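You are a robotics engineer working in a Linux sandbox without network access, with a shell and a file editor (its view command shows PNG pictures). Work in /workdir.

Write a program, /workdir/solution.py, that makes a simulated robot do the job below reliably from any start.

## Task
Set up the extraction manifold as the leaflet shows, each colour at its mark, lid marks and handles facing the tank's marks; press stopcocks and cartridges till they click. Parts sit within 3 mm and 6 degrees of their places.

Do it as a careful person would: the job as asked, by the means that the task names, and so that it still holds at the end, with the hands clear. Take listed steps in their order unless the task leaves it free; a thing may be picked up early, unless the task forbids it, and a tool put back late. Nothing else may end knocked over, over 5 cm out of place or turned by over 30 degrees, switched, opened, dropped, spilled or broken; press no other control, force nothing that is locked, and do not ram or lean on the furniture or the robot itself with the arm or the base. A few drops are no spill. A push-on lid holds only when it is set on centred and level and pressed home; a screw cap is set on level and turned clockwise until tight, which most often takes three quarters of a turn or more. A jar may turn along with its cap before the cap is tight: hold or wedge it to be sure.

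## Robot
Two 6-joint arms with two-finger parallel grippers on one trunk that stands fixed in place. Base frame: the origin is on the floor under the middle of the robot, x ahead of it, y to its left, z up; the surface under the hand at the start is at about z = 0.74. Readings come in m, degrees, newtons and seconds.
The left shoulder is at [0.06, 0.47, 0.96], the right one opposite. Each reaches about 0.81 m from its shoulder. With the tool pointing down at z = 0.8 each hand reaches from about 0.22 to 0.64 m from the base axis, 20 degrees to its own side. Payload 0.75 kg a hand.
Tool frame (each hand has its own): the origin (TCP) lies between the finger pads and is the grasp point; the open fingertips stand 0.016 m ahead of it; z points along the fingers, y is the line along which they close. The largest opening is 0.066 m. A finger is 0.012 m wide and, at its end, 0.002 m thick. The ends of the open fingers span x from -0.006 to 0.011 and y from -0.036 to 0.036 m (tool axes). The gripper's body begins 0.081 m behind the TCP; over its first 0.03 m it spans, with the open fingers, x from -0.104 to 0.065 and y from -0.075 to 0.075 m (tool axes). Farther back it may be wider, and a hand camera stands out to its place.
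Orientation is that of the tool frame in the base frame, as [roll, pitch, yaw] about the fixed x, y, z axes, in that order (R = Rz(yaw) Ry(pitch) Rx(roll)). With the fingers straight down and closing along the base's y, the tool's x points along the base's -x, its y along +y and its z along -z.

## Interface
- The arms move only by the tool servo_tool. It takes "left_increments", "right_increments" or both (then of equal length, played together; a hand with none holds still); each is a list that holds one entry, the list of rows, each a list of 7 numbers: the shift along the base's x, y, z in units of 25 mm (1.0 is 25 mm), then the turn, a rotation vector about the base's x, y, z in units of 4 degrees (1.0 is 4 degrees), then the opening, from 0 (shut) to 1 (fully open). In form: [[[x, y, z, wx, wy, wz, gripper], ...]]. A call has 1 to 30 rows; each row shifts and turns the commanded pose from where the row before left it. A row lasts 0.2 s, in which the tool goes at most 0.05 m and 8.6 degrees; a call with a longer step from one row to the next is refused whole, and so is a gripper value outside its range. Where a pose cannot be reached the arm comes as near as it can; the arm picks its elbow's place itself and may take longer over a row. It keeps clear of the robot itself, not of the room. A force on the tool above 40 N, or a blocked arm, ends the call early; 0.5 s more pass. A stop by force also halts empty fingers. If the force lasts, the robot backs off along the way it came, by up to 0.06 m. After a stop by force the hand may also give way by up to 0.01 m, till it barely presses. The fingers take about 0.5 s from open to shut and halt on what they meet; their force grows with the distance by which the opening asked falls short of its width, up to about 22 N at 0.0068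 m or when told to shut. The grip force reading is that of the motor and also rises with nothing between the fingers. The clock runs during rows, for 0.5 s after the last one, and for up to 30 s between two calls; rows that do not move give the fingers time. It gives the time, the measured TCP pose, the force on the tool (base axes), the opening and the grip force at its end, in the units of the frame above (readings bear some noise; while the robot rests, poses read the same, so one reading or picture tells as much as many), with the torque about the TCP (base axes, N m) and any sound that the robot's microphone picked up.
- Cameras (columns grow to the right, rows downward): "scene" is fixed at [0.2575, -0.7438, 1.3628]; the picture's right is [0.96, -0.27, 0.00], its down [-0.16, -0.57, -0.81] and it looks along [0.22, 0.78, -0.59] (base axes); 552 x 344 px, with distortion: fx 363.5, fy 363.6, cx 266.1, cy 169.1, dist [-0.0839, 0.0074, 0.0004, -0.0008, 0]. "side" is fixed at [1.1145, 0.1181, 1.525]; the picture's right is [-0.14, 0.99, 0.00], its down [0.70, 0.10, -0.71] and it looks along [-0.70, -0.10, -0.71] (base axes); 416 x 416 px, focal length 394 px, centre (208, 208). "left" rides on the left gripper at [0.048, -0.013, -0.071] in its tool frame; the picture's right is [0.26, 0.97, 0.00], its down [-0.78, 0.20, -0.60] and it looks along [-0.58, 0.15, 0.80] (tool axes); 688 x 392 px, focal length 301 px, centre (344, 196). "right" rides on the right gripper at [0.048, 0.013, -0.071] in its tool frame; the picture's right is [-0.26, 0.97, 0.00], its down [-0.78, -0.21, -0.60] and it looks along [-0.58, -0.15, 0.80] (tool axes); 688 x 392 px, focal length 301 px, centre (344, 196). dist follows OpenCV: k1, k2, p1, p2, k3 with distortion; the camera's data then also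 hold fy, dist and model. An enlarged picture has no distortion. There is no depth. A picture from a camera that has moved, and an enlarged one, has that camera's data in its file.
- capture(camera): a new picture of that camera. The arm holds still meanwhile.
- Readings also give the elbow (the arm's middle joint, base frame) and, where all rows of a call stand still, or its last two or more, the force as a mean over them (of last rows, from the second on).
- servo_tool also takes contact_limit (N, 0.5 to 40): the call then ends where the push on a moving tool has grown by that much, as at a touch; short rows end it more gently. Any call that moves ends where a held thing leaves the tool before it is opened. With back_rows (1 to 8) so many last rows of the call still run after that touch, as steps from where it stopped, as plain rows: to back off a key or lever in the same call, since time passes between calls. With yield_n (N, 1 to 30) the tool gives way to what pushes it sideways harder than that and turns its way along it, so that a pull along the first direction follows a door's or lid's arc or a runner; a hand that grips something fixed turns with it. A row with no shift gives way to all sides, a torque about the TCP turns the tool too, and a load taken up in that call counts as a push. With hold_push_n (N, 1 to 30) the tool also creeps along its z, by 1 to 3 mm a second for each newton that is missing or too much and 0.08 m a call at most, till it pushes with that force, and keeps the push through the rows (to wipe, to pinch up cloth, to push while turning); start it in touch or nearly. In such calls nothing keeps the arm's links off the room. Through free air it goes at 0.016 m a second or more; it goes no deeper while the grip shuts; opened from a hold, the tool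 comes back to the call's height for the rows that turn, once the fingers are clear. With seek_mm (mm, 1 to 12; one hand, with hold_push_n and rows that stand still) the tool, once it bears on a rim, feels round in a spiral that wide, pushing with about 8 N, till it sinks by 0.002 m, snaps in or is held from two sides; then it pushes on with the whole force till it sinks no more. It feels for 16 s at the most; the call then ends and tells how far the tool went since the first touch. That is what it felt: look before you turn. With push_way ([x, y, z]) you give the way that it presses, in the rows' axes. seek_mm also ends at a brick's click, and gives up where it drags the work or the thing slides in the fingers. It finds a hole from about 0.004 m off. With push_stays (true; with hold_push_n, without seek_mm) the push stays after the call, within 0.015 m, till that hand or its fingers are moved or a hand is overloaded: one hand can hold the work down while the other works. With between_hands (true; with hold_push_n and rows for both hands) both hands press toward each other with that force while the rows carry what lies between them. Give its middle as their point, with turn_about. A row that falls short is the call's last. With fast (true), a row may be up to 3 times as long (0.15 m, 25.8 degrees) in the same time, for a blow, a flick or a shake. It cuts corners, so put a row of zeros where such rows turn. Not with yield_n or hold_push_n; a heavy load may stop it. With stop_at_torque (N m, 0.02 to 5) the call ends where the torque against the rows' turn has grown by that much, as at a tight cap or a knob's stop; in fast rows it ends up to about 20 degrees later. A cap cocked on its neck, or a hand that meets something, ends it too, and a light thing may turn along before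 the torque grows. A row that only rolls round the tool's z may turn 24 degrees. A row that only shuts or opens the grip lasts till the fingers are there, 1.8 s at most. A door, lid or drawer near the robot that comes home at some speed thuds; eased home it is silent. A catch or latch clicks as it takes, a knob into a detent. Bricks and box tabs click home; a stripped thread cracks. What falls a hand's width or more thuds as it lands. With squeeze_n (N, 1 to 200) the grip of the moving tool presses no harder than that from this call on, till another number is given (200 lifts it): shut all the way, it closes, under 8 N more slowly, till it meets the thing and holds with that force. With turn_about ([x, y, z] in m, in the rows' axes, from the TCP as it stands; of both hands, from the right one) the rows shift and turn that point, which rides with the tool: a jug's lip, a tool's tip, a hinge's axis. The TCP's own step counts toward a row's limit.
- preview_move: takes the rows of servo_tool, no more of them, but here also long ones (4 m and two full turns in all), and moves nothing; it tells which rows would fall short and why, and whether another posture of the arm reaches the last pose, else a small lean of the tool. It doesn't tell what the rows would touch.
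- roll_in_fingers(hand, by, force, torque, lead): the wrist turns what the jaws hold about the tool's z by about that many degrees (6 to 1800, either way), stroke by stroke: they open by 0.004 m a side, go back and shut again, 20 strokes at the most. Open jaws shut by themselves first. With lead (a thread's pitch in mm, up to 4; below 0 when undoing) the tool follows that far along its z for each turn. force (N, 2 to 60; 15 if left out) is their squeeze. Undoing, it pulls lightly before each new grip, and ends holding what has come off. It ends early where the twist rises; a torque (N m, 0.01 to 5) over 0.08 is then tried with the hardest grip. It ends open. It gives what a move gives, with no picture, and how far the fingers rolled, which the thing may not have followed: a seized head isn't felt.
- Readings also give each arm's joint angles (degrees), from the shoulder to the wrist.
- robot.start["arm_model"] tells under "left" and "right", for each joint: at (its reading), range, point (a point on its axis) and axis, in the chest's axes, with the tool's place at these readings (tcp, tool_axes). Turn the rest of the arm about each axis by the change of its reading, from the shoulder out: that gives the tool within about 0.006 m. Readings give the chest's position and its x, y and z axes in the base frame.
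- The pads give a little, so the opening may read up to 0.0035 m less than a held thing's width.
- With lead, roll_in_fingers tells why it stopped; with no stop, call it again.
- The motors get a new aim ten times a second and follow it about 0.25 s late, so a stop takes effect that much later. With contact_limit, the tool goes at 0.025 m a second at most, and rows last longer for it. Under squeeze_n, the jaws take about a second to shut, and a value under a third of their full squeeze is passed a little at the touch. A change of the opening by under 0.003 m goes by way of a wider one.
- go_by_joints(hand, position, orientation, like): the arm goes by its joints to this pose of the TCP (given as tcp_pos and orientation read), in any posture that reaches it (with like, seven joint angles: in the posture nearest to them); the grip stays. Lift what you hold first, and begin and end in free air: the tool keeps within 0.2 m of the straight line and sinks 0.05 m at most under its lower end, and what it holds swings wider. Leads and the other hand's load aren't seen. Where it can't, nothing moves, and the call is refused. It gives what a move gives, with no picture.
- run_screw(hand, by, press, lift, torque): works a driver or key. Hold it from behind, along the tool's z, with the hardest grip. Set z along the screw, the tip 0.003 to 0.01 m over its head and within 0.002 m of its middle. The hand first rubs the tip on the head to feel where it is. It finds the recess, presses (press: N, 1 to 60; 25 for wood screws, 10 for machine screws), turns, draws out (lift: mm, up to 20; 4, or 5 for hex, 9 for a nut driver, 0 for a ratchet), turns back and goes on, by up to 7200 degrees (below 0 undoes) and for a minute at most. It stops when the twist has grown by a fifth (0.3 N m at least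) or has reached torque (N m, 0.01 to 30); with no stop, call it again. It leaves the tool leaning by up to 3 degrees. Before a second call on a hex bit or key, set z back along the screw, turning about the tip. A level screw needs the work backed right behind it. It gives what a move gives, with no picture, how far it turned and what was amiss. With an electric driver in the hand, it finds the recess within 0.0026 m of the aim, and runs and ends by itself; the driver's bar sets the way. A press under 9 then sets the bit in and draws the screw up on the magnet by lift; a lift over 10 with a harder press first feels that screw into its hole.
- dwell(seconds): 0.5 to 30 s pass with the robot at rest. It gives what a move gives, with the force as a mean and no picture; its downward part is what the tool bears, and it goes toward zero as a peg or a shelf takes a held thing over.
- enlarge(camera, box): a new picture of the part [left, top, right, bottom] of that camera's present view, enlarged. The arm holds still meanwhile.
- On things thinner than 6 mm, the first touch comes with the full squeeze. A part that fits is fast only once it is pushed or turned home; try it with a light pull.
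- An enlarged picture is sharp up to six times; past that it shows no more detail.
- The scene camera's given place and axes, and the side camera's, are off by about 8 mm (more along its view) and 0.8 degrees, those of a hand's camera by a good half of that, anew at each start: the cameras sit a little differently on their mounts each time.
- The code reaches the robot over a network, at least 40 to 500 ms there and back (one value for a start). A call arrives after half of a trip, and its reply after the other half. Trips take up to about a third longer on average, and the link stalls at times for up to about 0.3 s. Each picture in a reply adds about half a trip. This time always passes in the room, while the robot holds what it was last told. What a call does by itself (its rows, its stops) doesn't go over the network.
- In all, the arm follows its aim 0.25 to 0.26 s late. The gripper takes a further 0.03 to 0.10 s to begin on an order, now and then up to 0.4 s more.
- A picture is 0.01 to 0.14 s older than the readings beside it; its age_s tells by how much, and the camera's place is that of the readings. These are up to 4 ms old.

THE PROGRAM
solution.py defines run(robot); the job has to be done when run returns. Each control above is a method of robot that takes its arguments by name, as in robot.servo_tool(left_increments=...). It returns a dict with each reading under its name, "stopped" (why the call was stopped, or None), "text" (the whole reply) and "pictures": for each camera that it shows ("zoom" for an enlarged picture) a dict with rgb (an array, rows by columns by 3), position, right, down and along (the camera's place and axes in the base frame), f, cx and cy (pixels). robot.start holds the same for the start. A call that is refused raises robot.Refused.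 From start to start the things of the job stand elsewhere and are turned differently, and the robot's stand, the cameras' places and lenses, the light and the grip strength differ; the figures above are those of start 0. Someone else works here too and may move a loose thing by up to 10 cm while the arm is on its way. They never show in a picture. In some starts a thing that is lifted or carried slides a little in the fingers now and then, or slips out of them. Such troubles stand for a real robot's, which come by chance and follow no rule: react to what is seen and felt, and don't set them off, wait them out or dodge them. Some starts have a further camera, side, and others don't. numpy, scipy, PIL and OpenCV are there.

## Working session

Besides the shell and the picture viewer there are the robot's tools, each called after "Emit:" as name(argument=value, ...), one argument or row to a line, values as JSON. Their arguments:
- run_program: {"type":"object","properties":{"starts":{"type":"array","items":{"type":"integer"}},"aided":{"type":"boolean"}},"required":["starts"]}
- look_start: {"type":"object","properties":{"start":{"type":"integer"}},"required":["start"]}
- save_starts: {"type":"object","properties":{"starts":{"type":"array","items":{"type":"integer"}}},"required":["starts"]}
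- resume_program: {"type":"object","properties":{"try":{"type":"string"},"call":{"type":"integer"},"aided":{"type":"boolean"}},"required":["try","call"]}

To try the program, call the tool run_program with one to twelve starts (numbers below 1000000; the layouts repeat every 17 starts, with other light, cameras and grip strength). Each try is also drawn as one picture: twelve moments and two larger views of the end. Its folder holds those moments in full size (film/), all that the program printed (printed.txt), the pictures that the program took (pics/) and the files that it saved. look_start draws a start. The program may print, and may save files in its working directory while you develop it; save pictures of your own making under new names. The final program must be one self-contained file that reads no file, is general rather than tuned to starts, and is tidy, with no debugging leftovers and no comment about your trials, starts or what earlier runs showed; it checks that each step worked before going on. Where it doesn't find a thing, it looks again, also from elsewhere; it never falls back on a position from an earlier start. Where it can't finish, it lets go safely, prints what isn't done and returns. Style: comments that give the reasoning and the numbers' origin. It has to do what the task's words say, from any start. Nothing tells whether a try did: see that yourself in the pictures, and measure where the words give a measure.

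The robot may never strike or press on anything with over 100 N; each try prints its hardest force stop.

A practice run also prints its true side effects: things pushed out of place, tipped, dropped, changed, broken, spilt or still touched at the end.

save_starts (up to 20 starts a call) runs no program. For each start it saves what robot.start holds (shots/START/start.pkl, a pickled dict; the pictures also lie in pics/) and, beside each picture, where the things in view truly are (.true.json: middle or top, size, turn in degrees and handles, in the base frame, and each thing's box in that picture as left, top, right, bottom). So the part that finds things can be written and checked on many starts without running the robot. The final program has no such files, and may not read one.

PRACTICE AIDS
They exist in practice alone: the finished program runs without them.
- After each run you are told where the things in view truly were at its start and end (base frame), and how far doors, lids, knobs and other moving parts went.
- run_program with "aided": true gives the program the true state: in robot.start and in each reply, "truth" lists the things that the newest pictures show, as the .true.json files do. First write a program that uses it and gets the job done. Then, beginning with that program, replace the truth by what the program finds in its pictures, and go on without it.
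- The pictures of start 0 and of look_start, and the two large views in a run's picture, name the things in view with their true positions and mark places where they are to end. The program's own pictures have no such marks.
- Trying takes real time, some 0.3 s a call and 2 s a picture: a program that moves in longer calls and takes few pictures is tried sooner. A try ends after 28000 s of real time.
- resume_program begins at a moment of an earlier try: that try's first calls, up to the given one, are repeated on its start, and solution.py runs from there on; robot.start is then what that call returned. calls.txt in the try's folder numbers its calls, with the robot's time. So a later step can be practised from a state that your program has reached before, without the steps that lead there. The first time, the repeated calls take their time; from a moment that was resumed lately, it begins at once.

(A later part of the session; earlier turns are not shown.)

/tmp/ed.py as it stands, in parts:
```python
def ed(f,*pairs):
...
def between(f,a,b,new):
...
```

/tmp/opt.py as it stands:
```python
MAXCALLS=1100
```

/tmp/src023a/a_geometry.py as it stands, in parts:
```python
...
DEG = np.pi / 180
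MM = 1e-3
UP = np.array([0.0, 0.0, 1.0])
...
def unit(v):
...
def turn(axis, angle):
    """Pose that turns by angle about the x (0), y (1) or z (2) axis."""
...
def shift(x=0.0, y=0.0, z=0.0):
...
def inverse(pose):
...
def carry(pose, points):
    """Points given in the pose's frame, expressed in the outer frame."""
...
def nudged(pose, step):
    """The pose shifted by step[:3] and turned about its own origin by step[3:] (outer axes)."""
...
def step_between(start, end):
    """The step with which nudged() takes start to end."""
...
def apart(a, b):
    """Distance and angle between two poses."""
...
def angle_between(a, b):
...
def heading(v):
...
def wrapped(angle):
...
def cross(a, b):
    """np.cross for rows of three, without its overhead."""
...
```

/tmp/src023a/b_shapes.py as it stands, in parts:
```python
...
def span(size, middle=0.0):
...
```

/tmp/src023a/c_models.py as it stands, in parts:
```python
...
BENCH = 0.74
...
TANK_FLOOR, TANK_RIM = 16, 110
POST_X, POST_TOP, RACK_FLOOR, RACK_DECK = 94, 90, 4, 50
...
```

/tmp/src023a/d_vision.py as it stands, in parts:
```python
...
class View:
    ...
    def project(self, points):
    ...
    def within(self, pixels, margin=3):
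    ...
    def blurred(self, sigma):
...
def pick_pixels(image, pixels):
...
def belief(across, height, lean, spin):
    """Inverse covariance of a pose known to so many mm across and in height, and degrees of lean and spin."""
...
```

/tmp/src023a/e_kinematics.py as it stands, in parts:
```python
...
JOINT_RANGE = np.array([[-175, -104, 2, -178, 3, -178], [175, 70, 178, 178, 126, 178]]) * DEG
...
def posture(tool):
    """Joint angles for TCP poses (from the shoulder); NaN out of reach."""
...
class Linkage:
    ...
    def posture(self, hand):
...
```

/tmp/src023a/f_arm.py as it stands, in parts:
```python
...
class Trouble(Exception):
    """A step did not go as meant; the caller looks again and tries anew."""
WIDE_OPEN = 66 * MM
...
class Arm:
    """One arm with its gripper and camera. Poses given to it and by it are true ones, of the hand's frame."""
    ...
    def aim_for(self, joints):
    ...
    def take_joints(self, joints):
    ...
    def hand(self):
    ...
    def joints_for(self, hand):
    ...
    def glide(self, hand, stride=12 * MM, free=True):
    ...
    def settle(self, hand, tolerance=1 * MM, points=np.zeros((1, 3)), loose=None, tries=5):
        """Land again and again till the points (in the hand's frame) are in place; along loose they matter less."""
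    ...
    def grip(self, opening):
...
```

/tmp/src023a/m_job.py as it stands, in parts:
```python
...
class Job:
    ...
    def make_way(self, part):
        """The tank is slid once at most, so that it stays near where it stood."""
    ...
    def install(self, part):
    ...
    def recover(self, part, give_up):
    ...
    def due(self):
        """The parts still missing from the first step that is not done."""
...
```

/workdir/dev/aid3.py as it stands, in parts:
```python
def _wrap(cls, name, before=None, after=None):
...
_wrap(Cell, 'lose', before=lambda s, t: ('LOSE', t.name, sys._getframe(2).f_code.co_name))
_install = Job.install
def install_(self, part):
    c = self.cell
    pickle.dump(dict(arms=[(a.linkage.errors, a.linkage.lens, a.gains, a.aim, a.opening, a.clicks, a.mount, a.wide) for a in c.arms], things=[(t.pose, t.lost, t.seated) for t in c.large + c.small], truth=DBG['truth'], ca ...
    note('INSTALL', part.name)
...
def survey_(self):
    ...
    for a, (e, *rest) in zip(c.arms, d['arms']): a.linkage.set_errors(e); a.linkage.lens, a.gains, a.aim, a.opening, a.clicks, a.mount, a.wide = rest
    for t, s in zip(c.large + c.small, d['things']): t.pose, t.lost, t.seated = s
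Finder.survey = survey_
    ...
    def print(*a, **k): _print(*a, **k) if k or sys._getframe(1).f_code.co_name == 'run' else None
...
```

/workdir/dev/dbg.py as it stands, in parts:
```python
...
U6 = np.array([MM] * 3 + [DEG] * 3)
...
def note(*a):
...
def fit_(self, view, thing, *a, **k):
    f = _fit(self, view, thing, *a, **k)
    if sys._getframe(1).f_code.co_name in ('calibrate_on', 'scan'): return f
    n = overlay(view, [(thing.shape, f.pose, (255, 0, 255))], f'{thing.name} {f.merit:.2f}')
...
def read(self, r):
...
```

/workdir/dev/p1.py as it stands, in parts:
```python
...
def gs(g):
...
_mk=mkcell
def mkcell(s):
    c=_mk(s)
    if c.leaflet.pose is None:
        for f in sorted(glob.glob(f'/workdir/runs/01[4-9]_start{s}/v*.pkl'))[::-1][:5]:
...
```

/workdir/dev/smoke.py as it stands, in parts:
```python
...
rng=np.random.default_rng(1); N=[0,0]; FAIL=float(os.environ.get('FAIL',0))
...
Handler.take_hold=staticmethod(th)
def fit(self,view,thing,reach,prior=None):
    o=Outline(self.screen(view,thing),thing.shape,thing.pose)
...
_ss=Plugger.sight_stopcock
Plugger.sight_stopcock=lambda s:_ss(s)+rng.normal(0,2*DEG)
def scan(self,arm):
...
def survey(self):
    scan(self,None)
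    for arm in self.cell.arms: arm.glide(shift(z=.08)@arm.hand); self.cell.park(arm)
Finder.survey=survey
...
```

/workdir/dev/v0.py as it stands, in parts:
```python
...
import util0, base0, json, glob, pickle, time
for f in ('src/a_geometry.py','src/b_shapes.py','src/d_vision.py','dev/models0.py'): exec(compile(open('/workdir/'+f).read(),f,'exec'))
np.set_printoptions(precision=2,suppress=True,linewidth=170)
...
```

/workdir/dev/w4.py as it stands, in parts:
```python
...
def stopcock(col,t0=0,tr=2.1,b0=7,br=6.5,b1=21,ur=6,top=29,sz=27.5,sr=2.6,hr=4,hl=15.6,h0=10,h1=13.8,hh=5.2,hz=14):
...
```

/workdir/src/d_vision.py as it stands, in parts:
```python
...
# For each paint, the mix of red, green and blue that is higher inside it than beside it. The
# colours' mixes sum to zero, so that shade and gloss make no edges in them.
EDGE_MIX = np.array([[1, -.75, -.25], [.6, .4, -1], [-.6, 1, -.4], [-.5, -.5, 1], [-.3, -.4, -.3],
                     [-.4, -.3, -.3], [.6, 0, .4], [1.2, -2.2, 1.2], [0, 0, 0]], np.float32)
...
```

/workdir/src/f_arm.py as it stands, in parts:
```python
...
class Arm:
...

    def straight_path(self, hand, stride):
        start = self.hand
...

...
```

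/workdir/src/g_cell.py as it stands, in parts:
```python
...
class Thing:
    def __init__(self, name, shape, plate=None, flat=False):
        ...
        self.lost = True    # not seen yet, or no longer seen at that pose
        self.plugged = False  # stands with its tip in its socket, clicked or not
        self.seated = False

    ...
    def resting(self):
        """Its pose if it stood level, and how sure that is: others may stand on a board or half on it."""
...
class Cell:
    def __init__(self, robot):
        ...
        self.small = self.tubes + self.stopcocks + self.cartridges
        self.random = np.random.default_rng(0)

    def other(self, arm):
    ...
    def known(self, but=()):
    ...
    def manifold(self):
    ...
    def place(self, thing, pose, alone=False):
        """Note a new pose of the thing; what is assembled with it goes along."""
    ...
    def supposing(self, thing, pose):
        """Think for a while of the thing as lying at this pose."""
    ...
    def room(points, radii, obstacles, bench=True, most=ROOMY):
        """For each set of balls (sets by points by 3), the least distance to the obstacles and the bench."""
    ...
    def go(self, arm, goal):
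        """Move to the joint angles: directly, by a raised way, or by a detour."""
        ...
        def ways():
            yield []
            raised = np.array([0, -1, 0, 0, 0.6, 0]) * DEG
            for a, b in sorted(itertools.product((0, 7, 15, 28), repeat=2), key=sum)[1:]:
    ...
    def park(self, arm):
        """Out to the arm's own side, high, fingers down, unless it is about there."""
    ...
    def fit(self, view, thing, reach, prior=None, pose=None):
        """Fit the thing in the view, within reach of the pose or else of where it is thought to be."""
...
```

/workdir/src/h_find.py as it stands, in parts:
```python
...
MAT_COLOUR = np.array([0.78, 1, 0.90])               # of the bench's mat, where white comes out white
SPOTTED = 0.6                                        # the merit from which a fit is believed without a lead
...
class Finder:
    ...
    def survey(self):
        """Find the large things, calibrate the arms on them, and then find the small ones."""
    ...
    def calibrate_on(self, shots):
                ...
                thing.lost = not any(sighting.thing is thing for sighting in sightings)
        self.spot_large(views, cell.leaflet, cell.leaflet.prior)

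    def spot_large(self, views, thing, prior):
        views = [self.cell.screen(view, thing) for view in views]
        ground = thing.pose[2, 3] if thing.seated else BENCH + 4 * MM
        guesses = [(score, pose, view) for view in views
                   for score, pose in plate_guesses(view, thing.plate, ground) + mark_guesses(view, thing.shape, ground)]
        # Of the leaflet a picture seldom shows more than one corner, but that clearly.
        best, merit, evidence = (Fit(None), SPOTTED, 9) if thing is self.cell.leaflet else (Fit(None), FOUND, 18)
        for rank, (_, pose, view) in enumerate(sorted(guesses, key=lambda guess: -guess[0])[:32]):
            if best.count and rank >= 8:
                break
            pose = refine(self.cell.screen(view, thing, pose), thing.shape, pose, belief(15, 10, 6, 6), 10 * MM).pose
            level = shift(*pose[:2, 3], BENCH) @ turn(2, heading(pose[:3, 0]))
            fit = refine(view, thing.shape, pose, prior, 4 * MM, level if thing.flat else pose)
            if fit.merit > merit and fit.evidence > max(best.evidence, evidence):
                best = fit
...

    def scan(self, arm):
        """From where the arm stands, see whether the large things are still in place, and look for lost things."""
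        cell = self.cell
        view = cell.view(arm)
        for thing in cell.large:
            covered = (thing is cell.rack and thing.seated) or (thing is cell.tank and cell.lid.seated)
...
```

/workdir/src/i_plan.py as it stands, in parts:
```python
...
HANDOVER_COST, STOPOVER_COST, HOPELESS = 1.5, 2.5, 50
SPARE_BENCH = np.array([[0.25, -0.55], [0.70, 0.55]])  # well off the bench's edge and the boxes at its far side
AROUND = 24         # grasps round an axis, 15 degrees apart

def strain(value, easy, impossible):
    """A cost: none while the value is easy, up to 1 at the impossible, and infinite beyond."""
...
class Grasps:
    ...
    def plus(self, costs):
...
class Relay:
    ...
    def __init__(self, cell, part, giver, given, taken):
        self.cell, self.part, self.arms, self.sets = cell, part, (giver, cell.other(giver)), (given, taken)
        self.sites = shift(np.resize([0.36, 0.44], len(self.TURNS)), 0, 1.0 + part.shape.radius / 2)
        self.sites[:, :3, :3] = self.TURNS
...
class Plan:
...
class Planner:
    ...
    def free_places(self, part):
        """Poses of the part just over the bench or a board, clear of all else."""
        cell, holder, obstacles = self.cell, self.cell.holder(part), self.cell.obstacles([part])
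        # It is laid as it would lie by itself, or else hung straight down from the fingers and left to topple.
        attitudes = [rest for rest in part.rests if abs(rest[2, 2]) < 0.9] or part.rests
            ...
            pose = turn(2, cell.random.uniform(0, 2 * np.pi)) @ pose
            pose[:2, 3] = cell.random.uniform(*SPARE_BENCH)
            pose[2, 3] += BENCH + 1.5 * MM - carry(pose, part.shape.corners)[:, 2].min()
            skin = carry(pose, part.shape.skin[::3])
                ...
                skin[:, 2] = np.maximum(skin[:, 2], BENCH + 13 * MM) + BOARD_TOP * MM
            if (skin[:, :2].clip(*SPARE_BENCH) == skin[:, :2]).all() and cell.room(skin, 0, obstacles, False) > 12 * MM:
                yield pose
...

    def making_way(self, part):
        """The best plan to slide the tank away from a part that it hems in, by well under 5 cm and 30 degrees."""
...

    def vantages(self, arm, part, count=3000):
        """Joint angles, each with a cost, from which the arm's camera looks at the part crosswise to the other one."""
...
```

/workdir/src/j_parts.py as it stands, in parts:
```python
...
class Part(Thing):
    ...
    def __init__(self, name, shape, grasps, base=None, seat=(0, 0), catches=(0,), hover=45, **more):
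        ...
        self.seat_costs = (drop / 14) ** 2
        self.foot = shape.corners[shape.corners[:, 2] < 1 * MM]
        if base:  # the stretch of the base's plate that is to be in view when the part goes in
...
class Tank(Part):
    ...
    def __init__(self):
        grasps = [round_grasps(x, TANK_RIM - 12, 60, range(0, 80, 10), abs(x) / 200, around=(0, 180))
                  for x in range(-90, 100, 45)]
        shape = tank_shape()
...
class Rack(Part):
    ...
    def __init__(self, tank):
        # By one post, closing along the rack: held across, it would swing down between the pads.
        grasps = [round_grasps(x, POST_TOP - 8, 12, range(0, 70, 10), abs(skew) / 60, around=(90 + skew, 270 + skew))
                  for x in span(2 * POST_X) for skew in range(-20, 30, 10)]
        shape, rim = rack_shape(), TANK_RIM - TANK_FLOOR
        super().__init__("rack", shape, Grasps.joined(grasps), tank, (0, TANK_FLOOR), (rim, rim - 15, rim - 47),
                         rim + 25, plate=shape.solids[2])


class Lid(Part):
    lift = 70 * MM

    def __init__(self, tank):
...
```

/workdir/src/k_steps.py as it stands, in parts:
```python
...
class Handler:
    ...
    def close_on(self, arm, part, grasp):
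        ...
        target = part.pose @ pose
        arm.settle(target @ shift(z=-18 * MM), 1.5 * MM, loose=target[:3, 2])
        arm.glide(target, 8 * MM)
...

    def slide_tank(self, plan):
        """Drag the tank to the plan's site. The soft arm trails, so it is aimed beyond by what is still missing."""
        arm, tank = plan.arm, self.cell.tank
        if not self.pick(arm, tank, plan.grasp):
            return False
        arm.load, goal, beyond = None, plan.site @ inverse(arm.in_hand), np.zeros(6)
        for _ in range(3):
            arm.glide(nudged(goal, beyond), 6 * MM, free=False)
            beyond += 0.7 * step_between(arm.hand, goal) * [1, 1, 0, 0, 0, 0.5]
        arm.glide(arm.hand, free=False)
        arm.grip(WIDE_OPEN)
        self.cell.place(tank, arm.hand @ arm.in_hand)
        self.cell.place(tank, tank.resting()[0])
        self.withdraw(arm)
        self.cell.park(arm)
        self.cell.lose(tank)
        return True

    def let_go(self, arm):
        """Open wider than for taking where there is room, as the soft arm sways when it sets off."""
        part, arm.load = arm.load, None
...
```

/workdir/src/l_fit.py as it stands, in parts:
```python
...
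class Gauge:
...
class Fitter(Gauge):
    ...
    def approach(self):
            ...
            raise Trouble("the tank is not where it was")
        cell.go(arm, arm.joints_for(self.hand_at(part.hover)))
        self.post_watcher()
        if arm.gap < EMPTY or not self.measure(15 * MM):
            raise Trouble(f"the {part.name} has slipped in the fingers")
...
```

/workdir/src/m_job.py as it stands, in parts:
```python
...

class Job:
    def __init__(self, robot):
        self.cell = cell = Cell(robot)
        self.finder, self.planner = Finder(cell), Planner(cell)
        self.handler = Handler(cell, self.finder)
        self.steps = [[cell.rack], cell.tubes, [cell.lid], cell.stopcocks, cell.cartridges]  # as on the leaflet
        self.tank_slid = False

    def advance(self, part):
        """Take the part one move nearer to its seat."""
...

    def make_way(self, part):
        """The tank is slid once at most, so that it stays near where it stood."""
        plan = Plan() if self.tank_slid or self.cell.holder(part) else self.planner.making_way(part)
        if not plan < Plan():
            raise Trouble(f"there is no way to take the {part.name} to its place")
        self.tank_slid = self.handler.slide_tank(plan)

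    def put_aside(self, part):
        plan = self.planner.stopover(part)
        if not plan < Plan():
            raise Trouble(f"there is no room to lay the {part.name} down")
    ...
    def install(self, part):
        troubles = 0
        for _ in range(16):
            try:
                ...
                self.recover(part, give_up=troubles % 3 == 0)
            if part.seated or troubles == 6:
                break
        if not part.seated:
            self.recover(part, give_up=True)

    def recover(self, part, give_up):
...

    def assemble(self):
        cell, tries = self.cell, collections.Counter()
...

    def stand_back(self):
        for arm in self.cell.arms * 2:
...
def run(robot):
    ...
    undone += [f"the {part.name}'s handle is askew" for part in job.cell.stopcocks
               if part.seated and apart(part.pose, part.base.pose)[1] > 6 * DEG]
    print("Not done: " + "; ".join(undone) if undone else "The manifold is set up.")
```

```bash
cd /workdir/dev; export OPENBLAS_NUM_THREADS=1; cat > /tmp/e3.py <<'EOF'
from ed import *
ed('d_vision.py','''# colours' mixes sum to zero, so that shade and gloss make no edges in them.
EDGE_MIX = np.array([[1, -.75, -.25], [.6, .4, -1], [-.6, 1, -.4], [-.5, -.5, 1], [-.3, -.4, -.3],''',
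'''# colours' mixes sum to zero, so that shade and gloss make no edges in them. In the shade the
# green mat is as dark as the tank's base, so that mix also goes by the tint.
EDGE_MIX = np.array([[1, -.75, -.25], [.6, .4, -1], [-.6, 1, -.4], [-.5, -.5, 1], [.6, -1.6, 0],''')
ed('j_parts.py','''        grasps = [round_grasps(x, POST_TOP - 8, 12, range(0, 70, 10), abs(skew) / 60, around=(90 + skew, 270 + skew))
                  for x in span(2 * POST_X) for skew in range(-20, 30, 10)]''',
'''        grasps = [round_grasps(x, POST_TOP - down, 12, range(0, 70, 10), abs(skew) / 60, around=(90 + skew, 270 + skew))
                  for x in span(2 * POST_X) for skew in range(-20, 30, 10) for down in (8, 13, 18)]''',
'''                         rim + 25, plate=shape.solids[2])
''','''                         rim + 25, plate=shape.solids[2])

    def seating(self, grasps):
        """With only the end of its post between the pads, it droops more and more."""
        return super().seating(grasps) + 4 * strain(POST_TOP - grasps[..., 2, 3] / MM, 22, 7)
''',
'''        self.foot = shape.corners''','''        # How it may come to rest if it falls at its seat: in it, on a rim, or with one end on a rim.
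        self.snags = [self.seat @ shift(z=height) for height in np.r_[0, self.catches]]
        self.snags += [self.seat @ shift(z=catch / 2) @ turn(1, end * np.arcsin(catch / 2 / shape.half[0]))
                       for catch in self.catches for end in (-1, 1) if not self.light]
        self.foot = shape.corners''')
ed('l_fit.py','''        if arm.gap < EMPTY or not self.measure(15 * MM):''','''        if arm.gap < EMPTY or not self.measure(15 * MM) or np.isinf(part.seating(inverse(arm.in_hand))):''',
'''        cell.go(arm, arm.joints_for(self.hand_at(part.hover)))
''','''        part.offered = True
        cell.go(arm, arm.joints_for(self.hand_at(part.hover)))
''')
ed('g_cell.py','''        self.plugged = False ''','''        self.offered = False  # has been taken to its seat
        self.plugged = False ''',
'''        self.random = ''','''        self.bench = None  # the least and the most x and y of its top
        self.random = ''',
'''            yield []
''','''            if arm.load:  # should it slip out, it is to fall on the bench, not far, and the right way up
                yield from (arm.carrying_way(goal, rise * MM) for rise in (0, 30, 60, 100, 150))
            yield []
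''')
ed('f_arm.py','''    def straight_path(self''','''    def carrying_way(self, goal, rise):
        """Joint angles that take the load toward the goal on a straight line, bowed up by rise; a heavy one stays level."""
        middle, weights = self.load.shape.middle, np.repeat([1, 0 if self.load.light else 0.2], [3, 2])
        start, end = self.linkage.hand(np.array([self.joints, goal])) @ self.in_hand @ shift(*middle)
        vias = [self.joints]
        for k in range(1, 8):
            via = vias[-1] + (goal - vias[-1]) / (9 - k)
            target = shift(z=rise * min(k, 8 - k, 1.5) / 1.5) @ (start + (end - start) * k / 8)
            for _ in range(4):
                load = self.linkage.hand(via) @ self.in_hand @ shift(*middle)
                rates = self.linkage.rates(via, load[:3, 3])[:5, :6] * weights[:, None]
                miss = np.r_[(target - load)[:3, 3], cross(load[:3, 2], target[:3, 2])[:2]] * weights
                via = np.clip(via + np.linalg.solve(rates.T @ rates + 2e-3 * np.eye(6), rates.T @ miss), *JOINT_RANGE)
            vias.append(via)
        return vias[1:]

    def straight_path(self''')
ed('h_find.py','''        self.spot_large(views, cell.leaflet, cell.leaflet.prior)
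''','''        self.spot_large(views, cell.leaflet, cell.leaflet.prior)
        self.find_bench(views)

    def find_bench(self, views):
        """The bench reaches at least as far as two pictures show its mat, or things stand on it."""
        grid = np.stack(np.meshgrid(np.arange(0.1, 0.8, 0.01), np.arange(-0.7, 0.7, 0.01), BENCH), -1)[:, :, 0]
        votes = np.zeros(grid.shape[:2], np.uint8)
        for view in views:
            pixels = view.project(grid)[0]
            rgb = pick_pixels(view.blurred(1.5), pixels)
            votes += view.within(pixels) & (np.abs(rgb / (rgb[..., 1:2] + 1) - MAT_COLOUR).max(2) < 0.09)
        points = np.vstack([grid[cv2.erode(votes, None) >= 2]] + [thing.middle for thing in self.cell.known()])
        if not len(points):
            raise Trouble("the bench is not in sight")
        self.cell.bench = np.percentile(points[:, :2], (0.5, 99.5), axis=0)
''',
'''        view = cell.view(arm)
        for thing in cell.large:''','''        for part in cell.large + cell.small:
            if part.lost and part.offered and not (part.seated or part.plugged or part.base.lost):
                self.spot_at_seat(arm, part)
        view = cell.view(arm)
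        for thing in cell.large:''',
'''    def scan(self, arm):''','''    def spot_at_seat(self, arm, part):
        """A part that was lost at its seat may have fallen into it, or hang on a rim."""
        cell, poses = self.cell, part.base.pose @ part.snags
        view = cell.view(arm, carry(poses, part.shape.corners).reshape(-1, 3), 15 * MM)
        fits = [cell.fit(view, part, 8 * MM, belief(6, 3, 4, 6), pose) for pose in poses]
        best = max(fits, key=lambda fit: fit.evidence)
        if best.merit > SPOTTED and best is fits[0]:
            cell.place(part, poses[0])
            part.plugged, part.seated = bool(part.stopcock), not part.stopcock
        elif best.merit > SPOTTED:
            cell.place(part, best.pose)

    def scan(self, arm):''')
ed('i_plan.py','''SPARE_BENCH = np.array([[0.25, -0.55], [0.70, 0.55]])  # well off the bench's edge and the boxes at its far side
''','',
'''        self.sites = shift(np.resize([0.36, 0.44], len(self.TURNS)), 0, 1.0 + part.shape.radius / 2)''',
'''        ahead = max(0.36, cell.bench[0, 0] + 0.08)  # over the bench, in case it falls
        self.sites = shift(np.resize([ahead, ahead + 0.08], len(self.TURNS)), 0, 1.0 + part.shape.radius / 2)''',
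'''        """Poses of the part just over the bench or a board, clear of all else."""
        cell, holder, obstacles = self.cell, self.cell.holder(part), self.cell.obstacles([part])
''','''        """Poses of the part just over the bench or a board, clear of all else; those near the middle come first."""
        cell, holder, obstacles = self.cell, self.cell.holder(part), self.cell.obstacles([part])
        # Well off the bench's edge, and short of the boxes that stand along its far side.
        low, high = cell.bench[0] + 0.04, np.minimum(cell.bench[1] - 0.04, cell.bench[0] + (0.48, np.inf))
''',
'''            pose[:2, 3] = cell.random.uniform(*SPARE_BENCH)
''','''            pose[:2, 3] = (low + high) / 2 + (high - low) * cell.random.uniform(-0.5, 0.5, 2) * min(0.5 + k / 1000, 1)
            if holder and not part.light and k < 100:  # a heavy part that is slipping is best put down close by
                pose = shift(*part.pose[:2, 3] + cell.random.normal(0, 2 * MM * k, 2)) @ turn(2, heading(part.pose[:3, 0]))
''','skin[:, :2].clip(*SPARE_BENCH)','skin[:, :2].clip(low, high)')
between('i_plan.py','    def making_way','    def vantages','''    def making_way(self, part, origin):
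        """The best plan to slide the tank away from a part that it hems in, by under 5 cm and 30 degrees from its origin."""
        cell, tank, plans = self.cell, self.cell.tank, [Plan()]
        others, holds = cell.obstacles(cell.manifold()), self.holds(tank)
        for far, way, spin in itertools.product((30, 40), turn(2, np.arange(0, 360, 30) * DEG), (0, -9, 9, -18, 18)):
            site = shift(*far * MM * way[:3, 0]) @ origin @ turn(2, spin * DEG)
            if cell.room(carry(site, tank.shape.skin), 0, others, bench=False) > 5 * MM:
                with cell.supposing(tank, site):
                    cost = min((grasps.costs[0] for grasps in self.holds(part).values()), default=np.inf)
                    for arm, grasps in holds.items() if np.isfinite(cost) else ():
                        grasps = grasps.plus(self.picking(arm, tank, grasps, site) + cost + (far + abs(spin)) / 100)
                        plans.append(Plan(grasps.costs.min(), arm, grasps.cheapest(1), site=site))
        return min(plans)

''')
between('k_steps.py','    def slide_tank','    def let_go','''    def slide_tank(self, plan):
        """Drag the tank to the plan's site. The soft arm trails, so it is aimed beyond by what is still missing."""
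        cell, arm, tank = self.cell, plan.arm, self.cell.tank
        if not self.pick(arm, tank, plan.grasp):
            return
        arm.load, goal, beyond = None, plan.site @ inverse(arm.in_hand), np.zeros(6)
        for _ in range(6):
            arm.glide(nudged(goal, beyond), 6 * MM, free=False)
            missing = step_between(arm.hand, goal)
            beyond += missing * [0.7, 0.7, 0.7, 0, 0, 0.35]
            if np.linalg.norm(missing[:2]) < 4 * MM or np.isnan(arm.linkage.posture(nudged(goal, beyond))).any():
                break
        arm.glide(arm.hand, free=False)
        arm.grip(WIDE_OPEN)
        cell.place(tank, arm.hand @ arm.in_hand)
        cell.place(tank, tank.resting()[0])
        self.withdraw(arm)
        self.sight(arm, cell.lid if cell.lid.seated else tank)

''')
ed('k_steps.py','''        arm.settle(target @ shift(z=-18 * MM), 1.5 * MM''','''        arm.settle(target @ shift(z=-15 * MM - width / 4), 1.5 * MM''')
between('m_job.py','class Job:','    def advance','''class Job:
    def __init__(self, robot):
        self.cell = cell = Cell(robot)
        self.finder, self.planner = Finder(cell), Planner(cell)
        self.handler = Handler(cell, self.finder)
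        self.steps = [[cell.rack], cell.tubes, [cell.lid], cell.stopcocks, cell.cartridges]  # as on the leaflet
        self.slides = []  # the poses from which the tank has been slid

''')
between('m_job.py','    def make_way','    def put_aside','''    def make_way(self, part):
        plan = Plan()
        if len(self.slides) < 4 and not (part.plugged or self.cell.holder(part)):
            self.slides.append(self.cell.tank.pose)
            plan = self.planner.making_way(part, self.slides[0])
        if not plan < Plan():
            raise Trouble(f"there is no way to take the {part.name} to its place")
        self.handler.slide_tank(plan)

''')
between('m_job.py','    def assemble','    def stand_back','''    def redo(self, part):
        """Grip a plugged part again, to turn it right and press it."""
        part.seated = False
        self.install(part)

    def assemble(self):
        cell, tries = self.cell, collections.Counter()
        self.finder.survey()
        unsure = list(cell.cartridges)
        while self.due() or (unsure and cell.missing_clicks > 0):
            # A pop does not tell where it came from: then the cartridges are pressed again, one after the other.
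            part = min(self.due(), key=tries.__getitem__) if self.due() else unsure.pop()
            if tries[part] == 3:
                return
            tries[part] += 1
            self.install(part)
            if part.seated and part.stopcock and abs(part.stopcock.spin) > 4.5 * DEG:
                self.install(part.stopcock)

''')
ed('m_job.py','''    def redo(self, part):
        """Grip a plugged part again, to turn it right and press it."""
        part.seated = False
        self.install(part)

''','','''        troubles = 0
''','''        """Take the part to its seat; one that is plugged already is gripped, pressed and turned right again."""
        part.seated, troubles = False, 0
''','''            if part.seated or troubles == 6:
                break
        if not part.seated:
            self.recover(part, give_up=True)
''','''            if part.seated or troubles >= (4 if part.plugged else 6):
                break
        if not part.seated:
            self.recover(part, give_up=True)
            part.seated = part.plugged
''','if part.seated and apart(part.pose, part.base.pose)[1] > 6 * DEG]','if part.seated and abs(part.spin) > 6 * DEG]')
EOF
python3 /tmp/e3.py; cat > f3.py <<'EOF'
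from f1 import *
B={}
for run in sys.argv[1:]:
    c,shots,T=load(run); t0=time.process_time(); Finder(c).calibrate_on(shots); B[int(run.split('start')[1])]=c.bench
    print(run,c.bench.ravel(),*[f"{t.name[:4]} "+('LOST' if t.lost else str(np.r_[(t.middle-T[t.name]['centre'])/MM,wrapped(heading(t.pose[:3,0])-T[t.name]['yaw']*DEG)/DEG].round().astype(int).tolist()) if t.name in T else '') for t in c.large[:3]+c.large[5:]],flush=True)
pickle.dump(B,open('/workdir/dev/bench.pkl','wb'))
EOF
R=$(for s in $(seq 0 16); do ls -d ../runs/0[12]?_start$s/shots.pkl | tail -1 | cut -d/ -f3; done); python3 f3.py $R
```

```text
017_start0 [ 0.31 -0.49  0.79  0.49] tank [1, 0, 1, -1] lid [1, -1, 0, 0] rack [1, -1, 0, 179] leaf 
022_start1 [ 0.21 -0.49  0.79  0.49] tank [-2, -4, 1, -1] lid [1, -4, 1, 0] rack [0, -3, 0, 179] leaf [0, -7, 0, 0]
022_start2 [ 0.27 -0.54  0.79  0.44] tank [6, -4, 1, 0] lid [7, -4, 0, 0] rack [8, -3, 0, 180] leaf 
022_start3 [ 0.31 -0.54  0.79  0.43] tank [3, -8, 1, -1] lid [8, -7, 0, -1] rack [5, -5, 1, 179] leaf 
017_start4 [ 0.27 -0.44  0.79  0.54] tank [8, -1, 1, -1] lid [8, -1, 1, 0] rack [8, -1, 0, 0] leaf 
022_start5 [ 0.31 -0.44  0.79  0.54] tank [-5, -3, 1, -1] lid [-3, -2, 0, 0] rack [-3, -2, 0, 179] leaf 
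017_start6 [ 0.11 -0.49  0.79  0.49] tank [9, 1, 1, 0] lid [7, 1, 1, 0] rack [8, 1, 0, 180] leaf 
017_start7 [ 0.26 -0.53  0.79  0.44] tank [-4, 1, 1, 1] lid [-5, 3, 1, 0] rack [-6, 2, 1, -179] leaf 
022_start8 [ 0.26 -0.54  0.79  0.44] tank [0, -2, 1, 0] lid [-1, -3, 1, 0] rack [-1, -3, 0, -180] leaf 
017_start9 [ 0.27 -0.44  0.79  0.53] tank [4, -5, 1, 0] lid [6, -5, 1, -1] rack [3, -4, 0, -1] leaf 
022_start10 [ 0.13 -0.44  0.79  0.53] tank [3, -3, 1, 0] lid [4, -3, 0, 0] rack [4, -3, 0, 180] leaf [5, -5, 0, 0]
022_start11 [ 0.31 -0.38  0.79  0.59] tank [-2, 4, 1, 0] lid [-4, 5, -1, 0] rack [-4, 4, 0, -180] leaf 
022_start12 [ 0.22 -0.44  0.79  0.54] tank [6, 1, 1, -1] lid [7, 1, 1, 0] rack [7, 1, 0, 0] leaf 
017_start13 [ 0.27 -0.44  0.79  0.54] tank [3, 1, 1, -1] lid [5, 1, 1, 0] rack [5, 1, 0, -180] leaf 
022_start14 [ 0.26 -0.49  0.79  0.49] tank [1, 2, 1, 0] lid [1, 2, 0, 1] rack [-1, 3, 0, -180] leaf 
022_start15 [ 0.26 -0.53  0.79  0.44] tank [-3, 4, 1, 0] lid [-4, 3, 1, 1] rack [-4, 2, 0, 1] leaf LOST
017_start16 [ 0.22 -0.5   0.79  0.48] tank [3, -6, 1, -1] lid [7, -8, 1, -1] rack [8, -7, 0, 179] leaf 
```

```bash
cd /workdir/dev; export OPENBLAS_NUM_THREADS=1; cat > /tmp/e4.py <<'EOF'
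from ed import *
ed('j_parts.py','''        grasps = [round_grasps(x, TANK_RIM - 12, 60, range(0, 80, 10), abs(x) / 200, around=(0, 180))
                  for x in range(-90, 100, 45)]''','''        # The open fingers clear it by only 3 mm a side, so they best come steeply, by the shortest way along it.
        grasps = [round_grasps(x, TANK_RIM - 7, 60, [lean], abs(x) / 200 + (lean / 45) ** 2, around=(0, 180))
                  for x in (-105, -90, -45, 0, 45, 90) for lean in range(0, 80, 10)]''')
ed('/workdir/dev/dbg.py',"if sys._getframe(1).f_code.co_name in ('calibrate_on', 'scan'): return f","if {sys._getframe(i).f_code.co_name for i in (1, 2)} & {'calibrate_on', 'scan', 'fits_at', 'spot_at_seat'}: return f")
ed('/workdir/dev/p1.py','''    c=_mk(s)
''','''    c=_mk(s); c.bench=pickle.load(open('/workdir/dev/bench.pkl','rb'))[s%17]
''')
ed('/workdir/dev/aid3.py',"things=[(t.pose, t.lost, t.seated) for t in c.large + c.small],","things=[(t.pose, t.lost, t.seated, t.plugged) for t in c.large + c.small], bench=c.bench,","t.pose, t.lost, t.seated = s","t.pose, t.lost, t.seated, t.plugged = s\n    c.bench = d['bench']",
"_install = Job.install","""_rc = Cell.reconsider
def rc_(self, views, part, *a):
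    p = part.pose; _rc(self, views, part, *a)
    if part.pose is not p: note('RECONSIDERED', part.name, step_between(p, part.pose) / U6)
Cell.reconsider = rc_
_wrap(Planner, 'making_way', after=lambda s, r, p, o: ('PLAN slide', r, '' if r.site is None else step_between(o, r.site) / U6))
_wrap(Handler, 'slide_tank', after=lambda s, r, p: ('SLID miss', step_between(p.site, s.cell.tank.pose) / U6))
_install = Job.install""")
ed('/workdir/dev/smoke.py','def fit(self,view,thing,reach,prior=None):','Cell.reconsider=lambda *a:None\ndef fit(self,view,thing,reach,prior=None):','Plugger.sight_stopcock=lambda s:_ss(s)+rng.normal(0,2*DEG)','''def ss(s): _ss(s); s.part.stopcock.pose=s.part.stopcock.pose@turn(2,rng.normal(0,2*DEG))
Plugger.sight_stopcock=ss
_pl=Planner.plan
def pl(s,p):
    r=_pl(s,p); print(f"{p.name[0]}{p.name.split()[-1][0]}{r.cost:.1f}",end=' ',flush=True); return r
Planner.plan=pl
_mw=Planner.making_way
def mw(s,p,o):
    t=time.time(); r=_mw(s,p,o); print('SLIDE',r.cost,r.arm and gs(r.grasp),r.arm and step_between(o,r.site)/U,round(time.time()-t)); return r
Planner.making_way=mw
_fo=Arm.follow
def fo(a,path,*k,**kw):
    if a.load and sys._getframe(1).f_code.co_name=='go' and os.environ.get('WAY'):
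        P=a.linkage.hand(np.vstack([a.joints,path]))@a.in_hand; m=carry(P,a.load.shape.middle); d=unit((m[-1]-m[0])[:2]); print(f"[{len(path)} side{np.abs((m-m[0])[:,:2]@[d[1],-d[0]]).max()/MM:.0f} up{(m[:,2].max()-m[[0,-1],2].max())/MM:.0f}"+(f" tilt{angle_between(P[:,:3,2],UP).max()/DEG:.0f}" if not a.load.light else '')+']',end=' ')
    _fo(a,path,*k,**kw)
Arm.follow=fo''','''    for arm in self.cell.arms: arm.glide(shift(z=.08)@arm.hand); self.cell.park(arm)''','''    for arm in self.cell.arms: arm.take_joints(np.array([20*arm.mirror,-25,105,0,90,-20*arm.mirror])*DEG); arm.aim=arm.aim_for(arm.joints)''')
EOF
python3 /tmp/e4.py; (WAY=1 timeout 560 python3 smoke.py 11 2 > /tmp/s1.txt 2>&1 &  timeout 560 python3 smoke.py 12 3 > /tmp/s2.txt 2>&1; wait); cat /tmp/s1.txt /tmp/s2.txt | cut -c1-1500
```

```text
rr1.7 rr0.4 [24 side1 up23 tilt0] rt0.3 rt-0.7 [24 side0 up21] yt0.9 yt-0.3 [24 side1 up21] gt1.3 gt0.1 [31 side1 up21] bt2.1 bt0.8 [32 side1 up21] ll1.2 ll-0.0 [24 side1 up46 tilt0] rs2.6 rs2.4 [24 side1 up0] rs-0.9 [48 side0 up0] ys2.3 ys2.2 [37 side2 up0] ys-0.9 [40 side0 up0] gs4.4 gs4.2 [40 side1 up0] gs1.0 [32 side1 up0] bs2.8 bs2.4 [40 side1 up0] bs-0.8 [32 side0 up0] rc2.3 rc2.3 [24 side0 up0] rc-0.8 [23 side0 up0] yc1.0 yc-0.6 [34 side0 up0] gc1.7 gc0.7 [44 side3 up1] bc5.0 bc0.3 [23 side5 up0] The manifold is set up.
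11 [239, 180] 28
rr2.0 rr0.8 [44 side3 up23 tilt10] rt0.9 rt-0.3 [32 side0 up21] yt1.5 yt0.2 [32 side1 up21] gt1.5 gt0.1 [24 side0 up21] bt2.2 bt2.0 [24 side0 up0] bt-0.9 [24 side0 up0] ll1.3 ll0.1 [24 side1 up46 tilt0] rs2.2 rs2.0 [35 side1 up0] rs-0.9 [32 side0 up0] ys2.2 ys2.1 [35 side1 up0] ys-0.8 [32 side1 up0] gs2.2 gs2.1 [28 side1 up0] gs-0.8 [32 side1 up0] bsinf SLIDE 1.978921132348127 (-1,z99 l20) [-40.   0.   0.   0.  -0. -18.] 4
bs3.4 bs2.3 [34 side3 up95] bs-0.8 [41 side2 up128] rc0.7 rc-0.8 [40 side1 up0] yc0.8 yc-0.2 [32 side1 up0] gc0.5 gc-0.5 [32 side0 up0] bc0.6 bc-0.5 [41 side0 up0] The manifold is set up.
2 [243, 180] 36
rr1.3 rr0.3 rt1.3 rt-0.0 yt0.8 yt-0.4 gt0.4 gt-0.7 bt0.0 bt-1.0 ll0.6 ll-0.6 rs0.7 rs-0.3 ys2.0 ys0.3 gs0.1 gs-0.9 bs0.7 bs-0.5 rc0.6 rc-0.5 yc0.3 yc-0.7 gc0.9 gc-0.3 bc0.9 bc-0.5 bs1.5 bs-1.0 The manifold is set up.
12 [211, 177] 30
rr1.9 rr0.5 rt1.5 rt0.3 yt2.2 yt0.9 gt2.5 gt1.2 bt2.3 bt2.2 bt-0.6 ll1.5 ll-0.8 rs2.3 rs2.3 rs-0.6 ys2.1 ys2.1 ys-0.8 gs3.1 gs2.9 gs-0.5 bs3.7 bs3.4 bs0.2 rcinf SLIDE 4.3694429738567635 (89,z99 l20) [-30.   0.   0.  -0.  -0.  -9.] 5
rc5.4 rc0.1 yc0.3 yc-0.8 gc2.3 gc0.2 bc1.3 bc-0.5 The manifold is set up.
3 [246, 182] 38
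```

```bash
cd /workdir; sed -i 's/itertools.product((30, 40), turn/itertools.product((30, 38), turn/' src/i_plan.py; echo "MAXCALLS=1200" > /tmp/opt.py; ./mk.sh dev/dbg.py dev/aid3.py /tmp/opt.py; cp -r src /tmp/src023; python3 -c "
import ast;ast.parse(open('solution.py').read())"; python3 -m pyflakes solution.py 2>/dev/null | head; df -h /workdir | tail -1
```

```text
/dev/vda        252G  7.0G   75G   9% /
```

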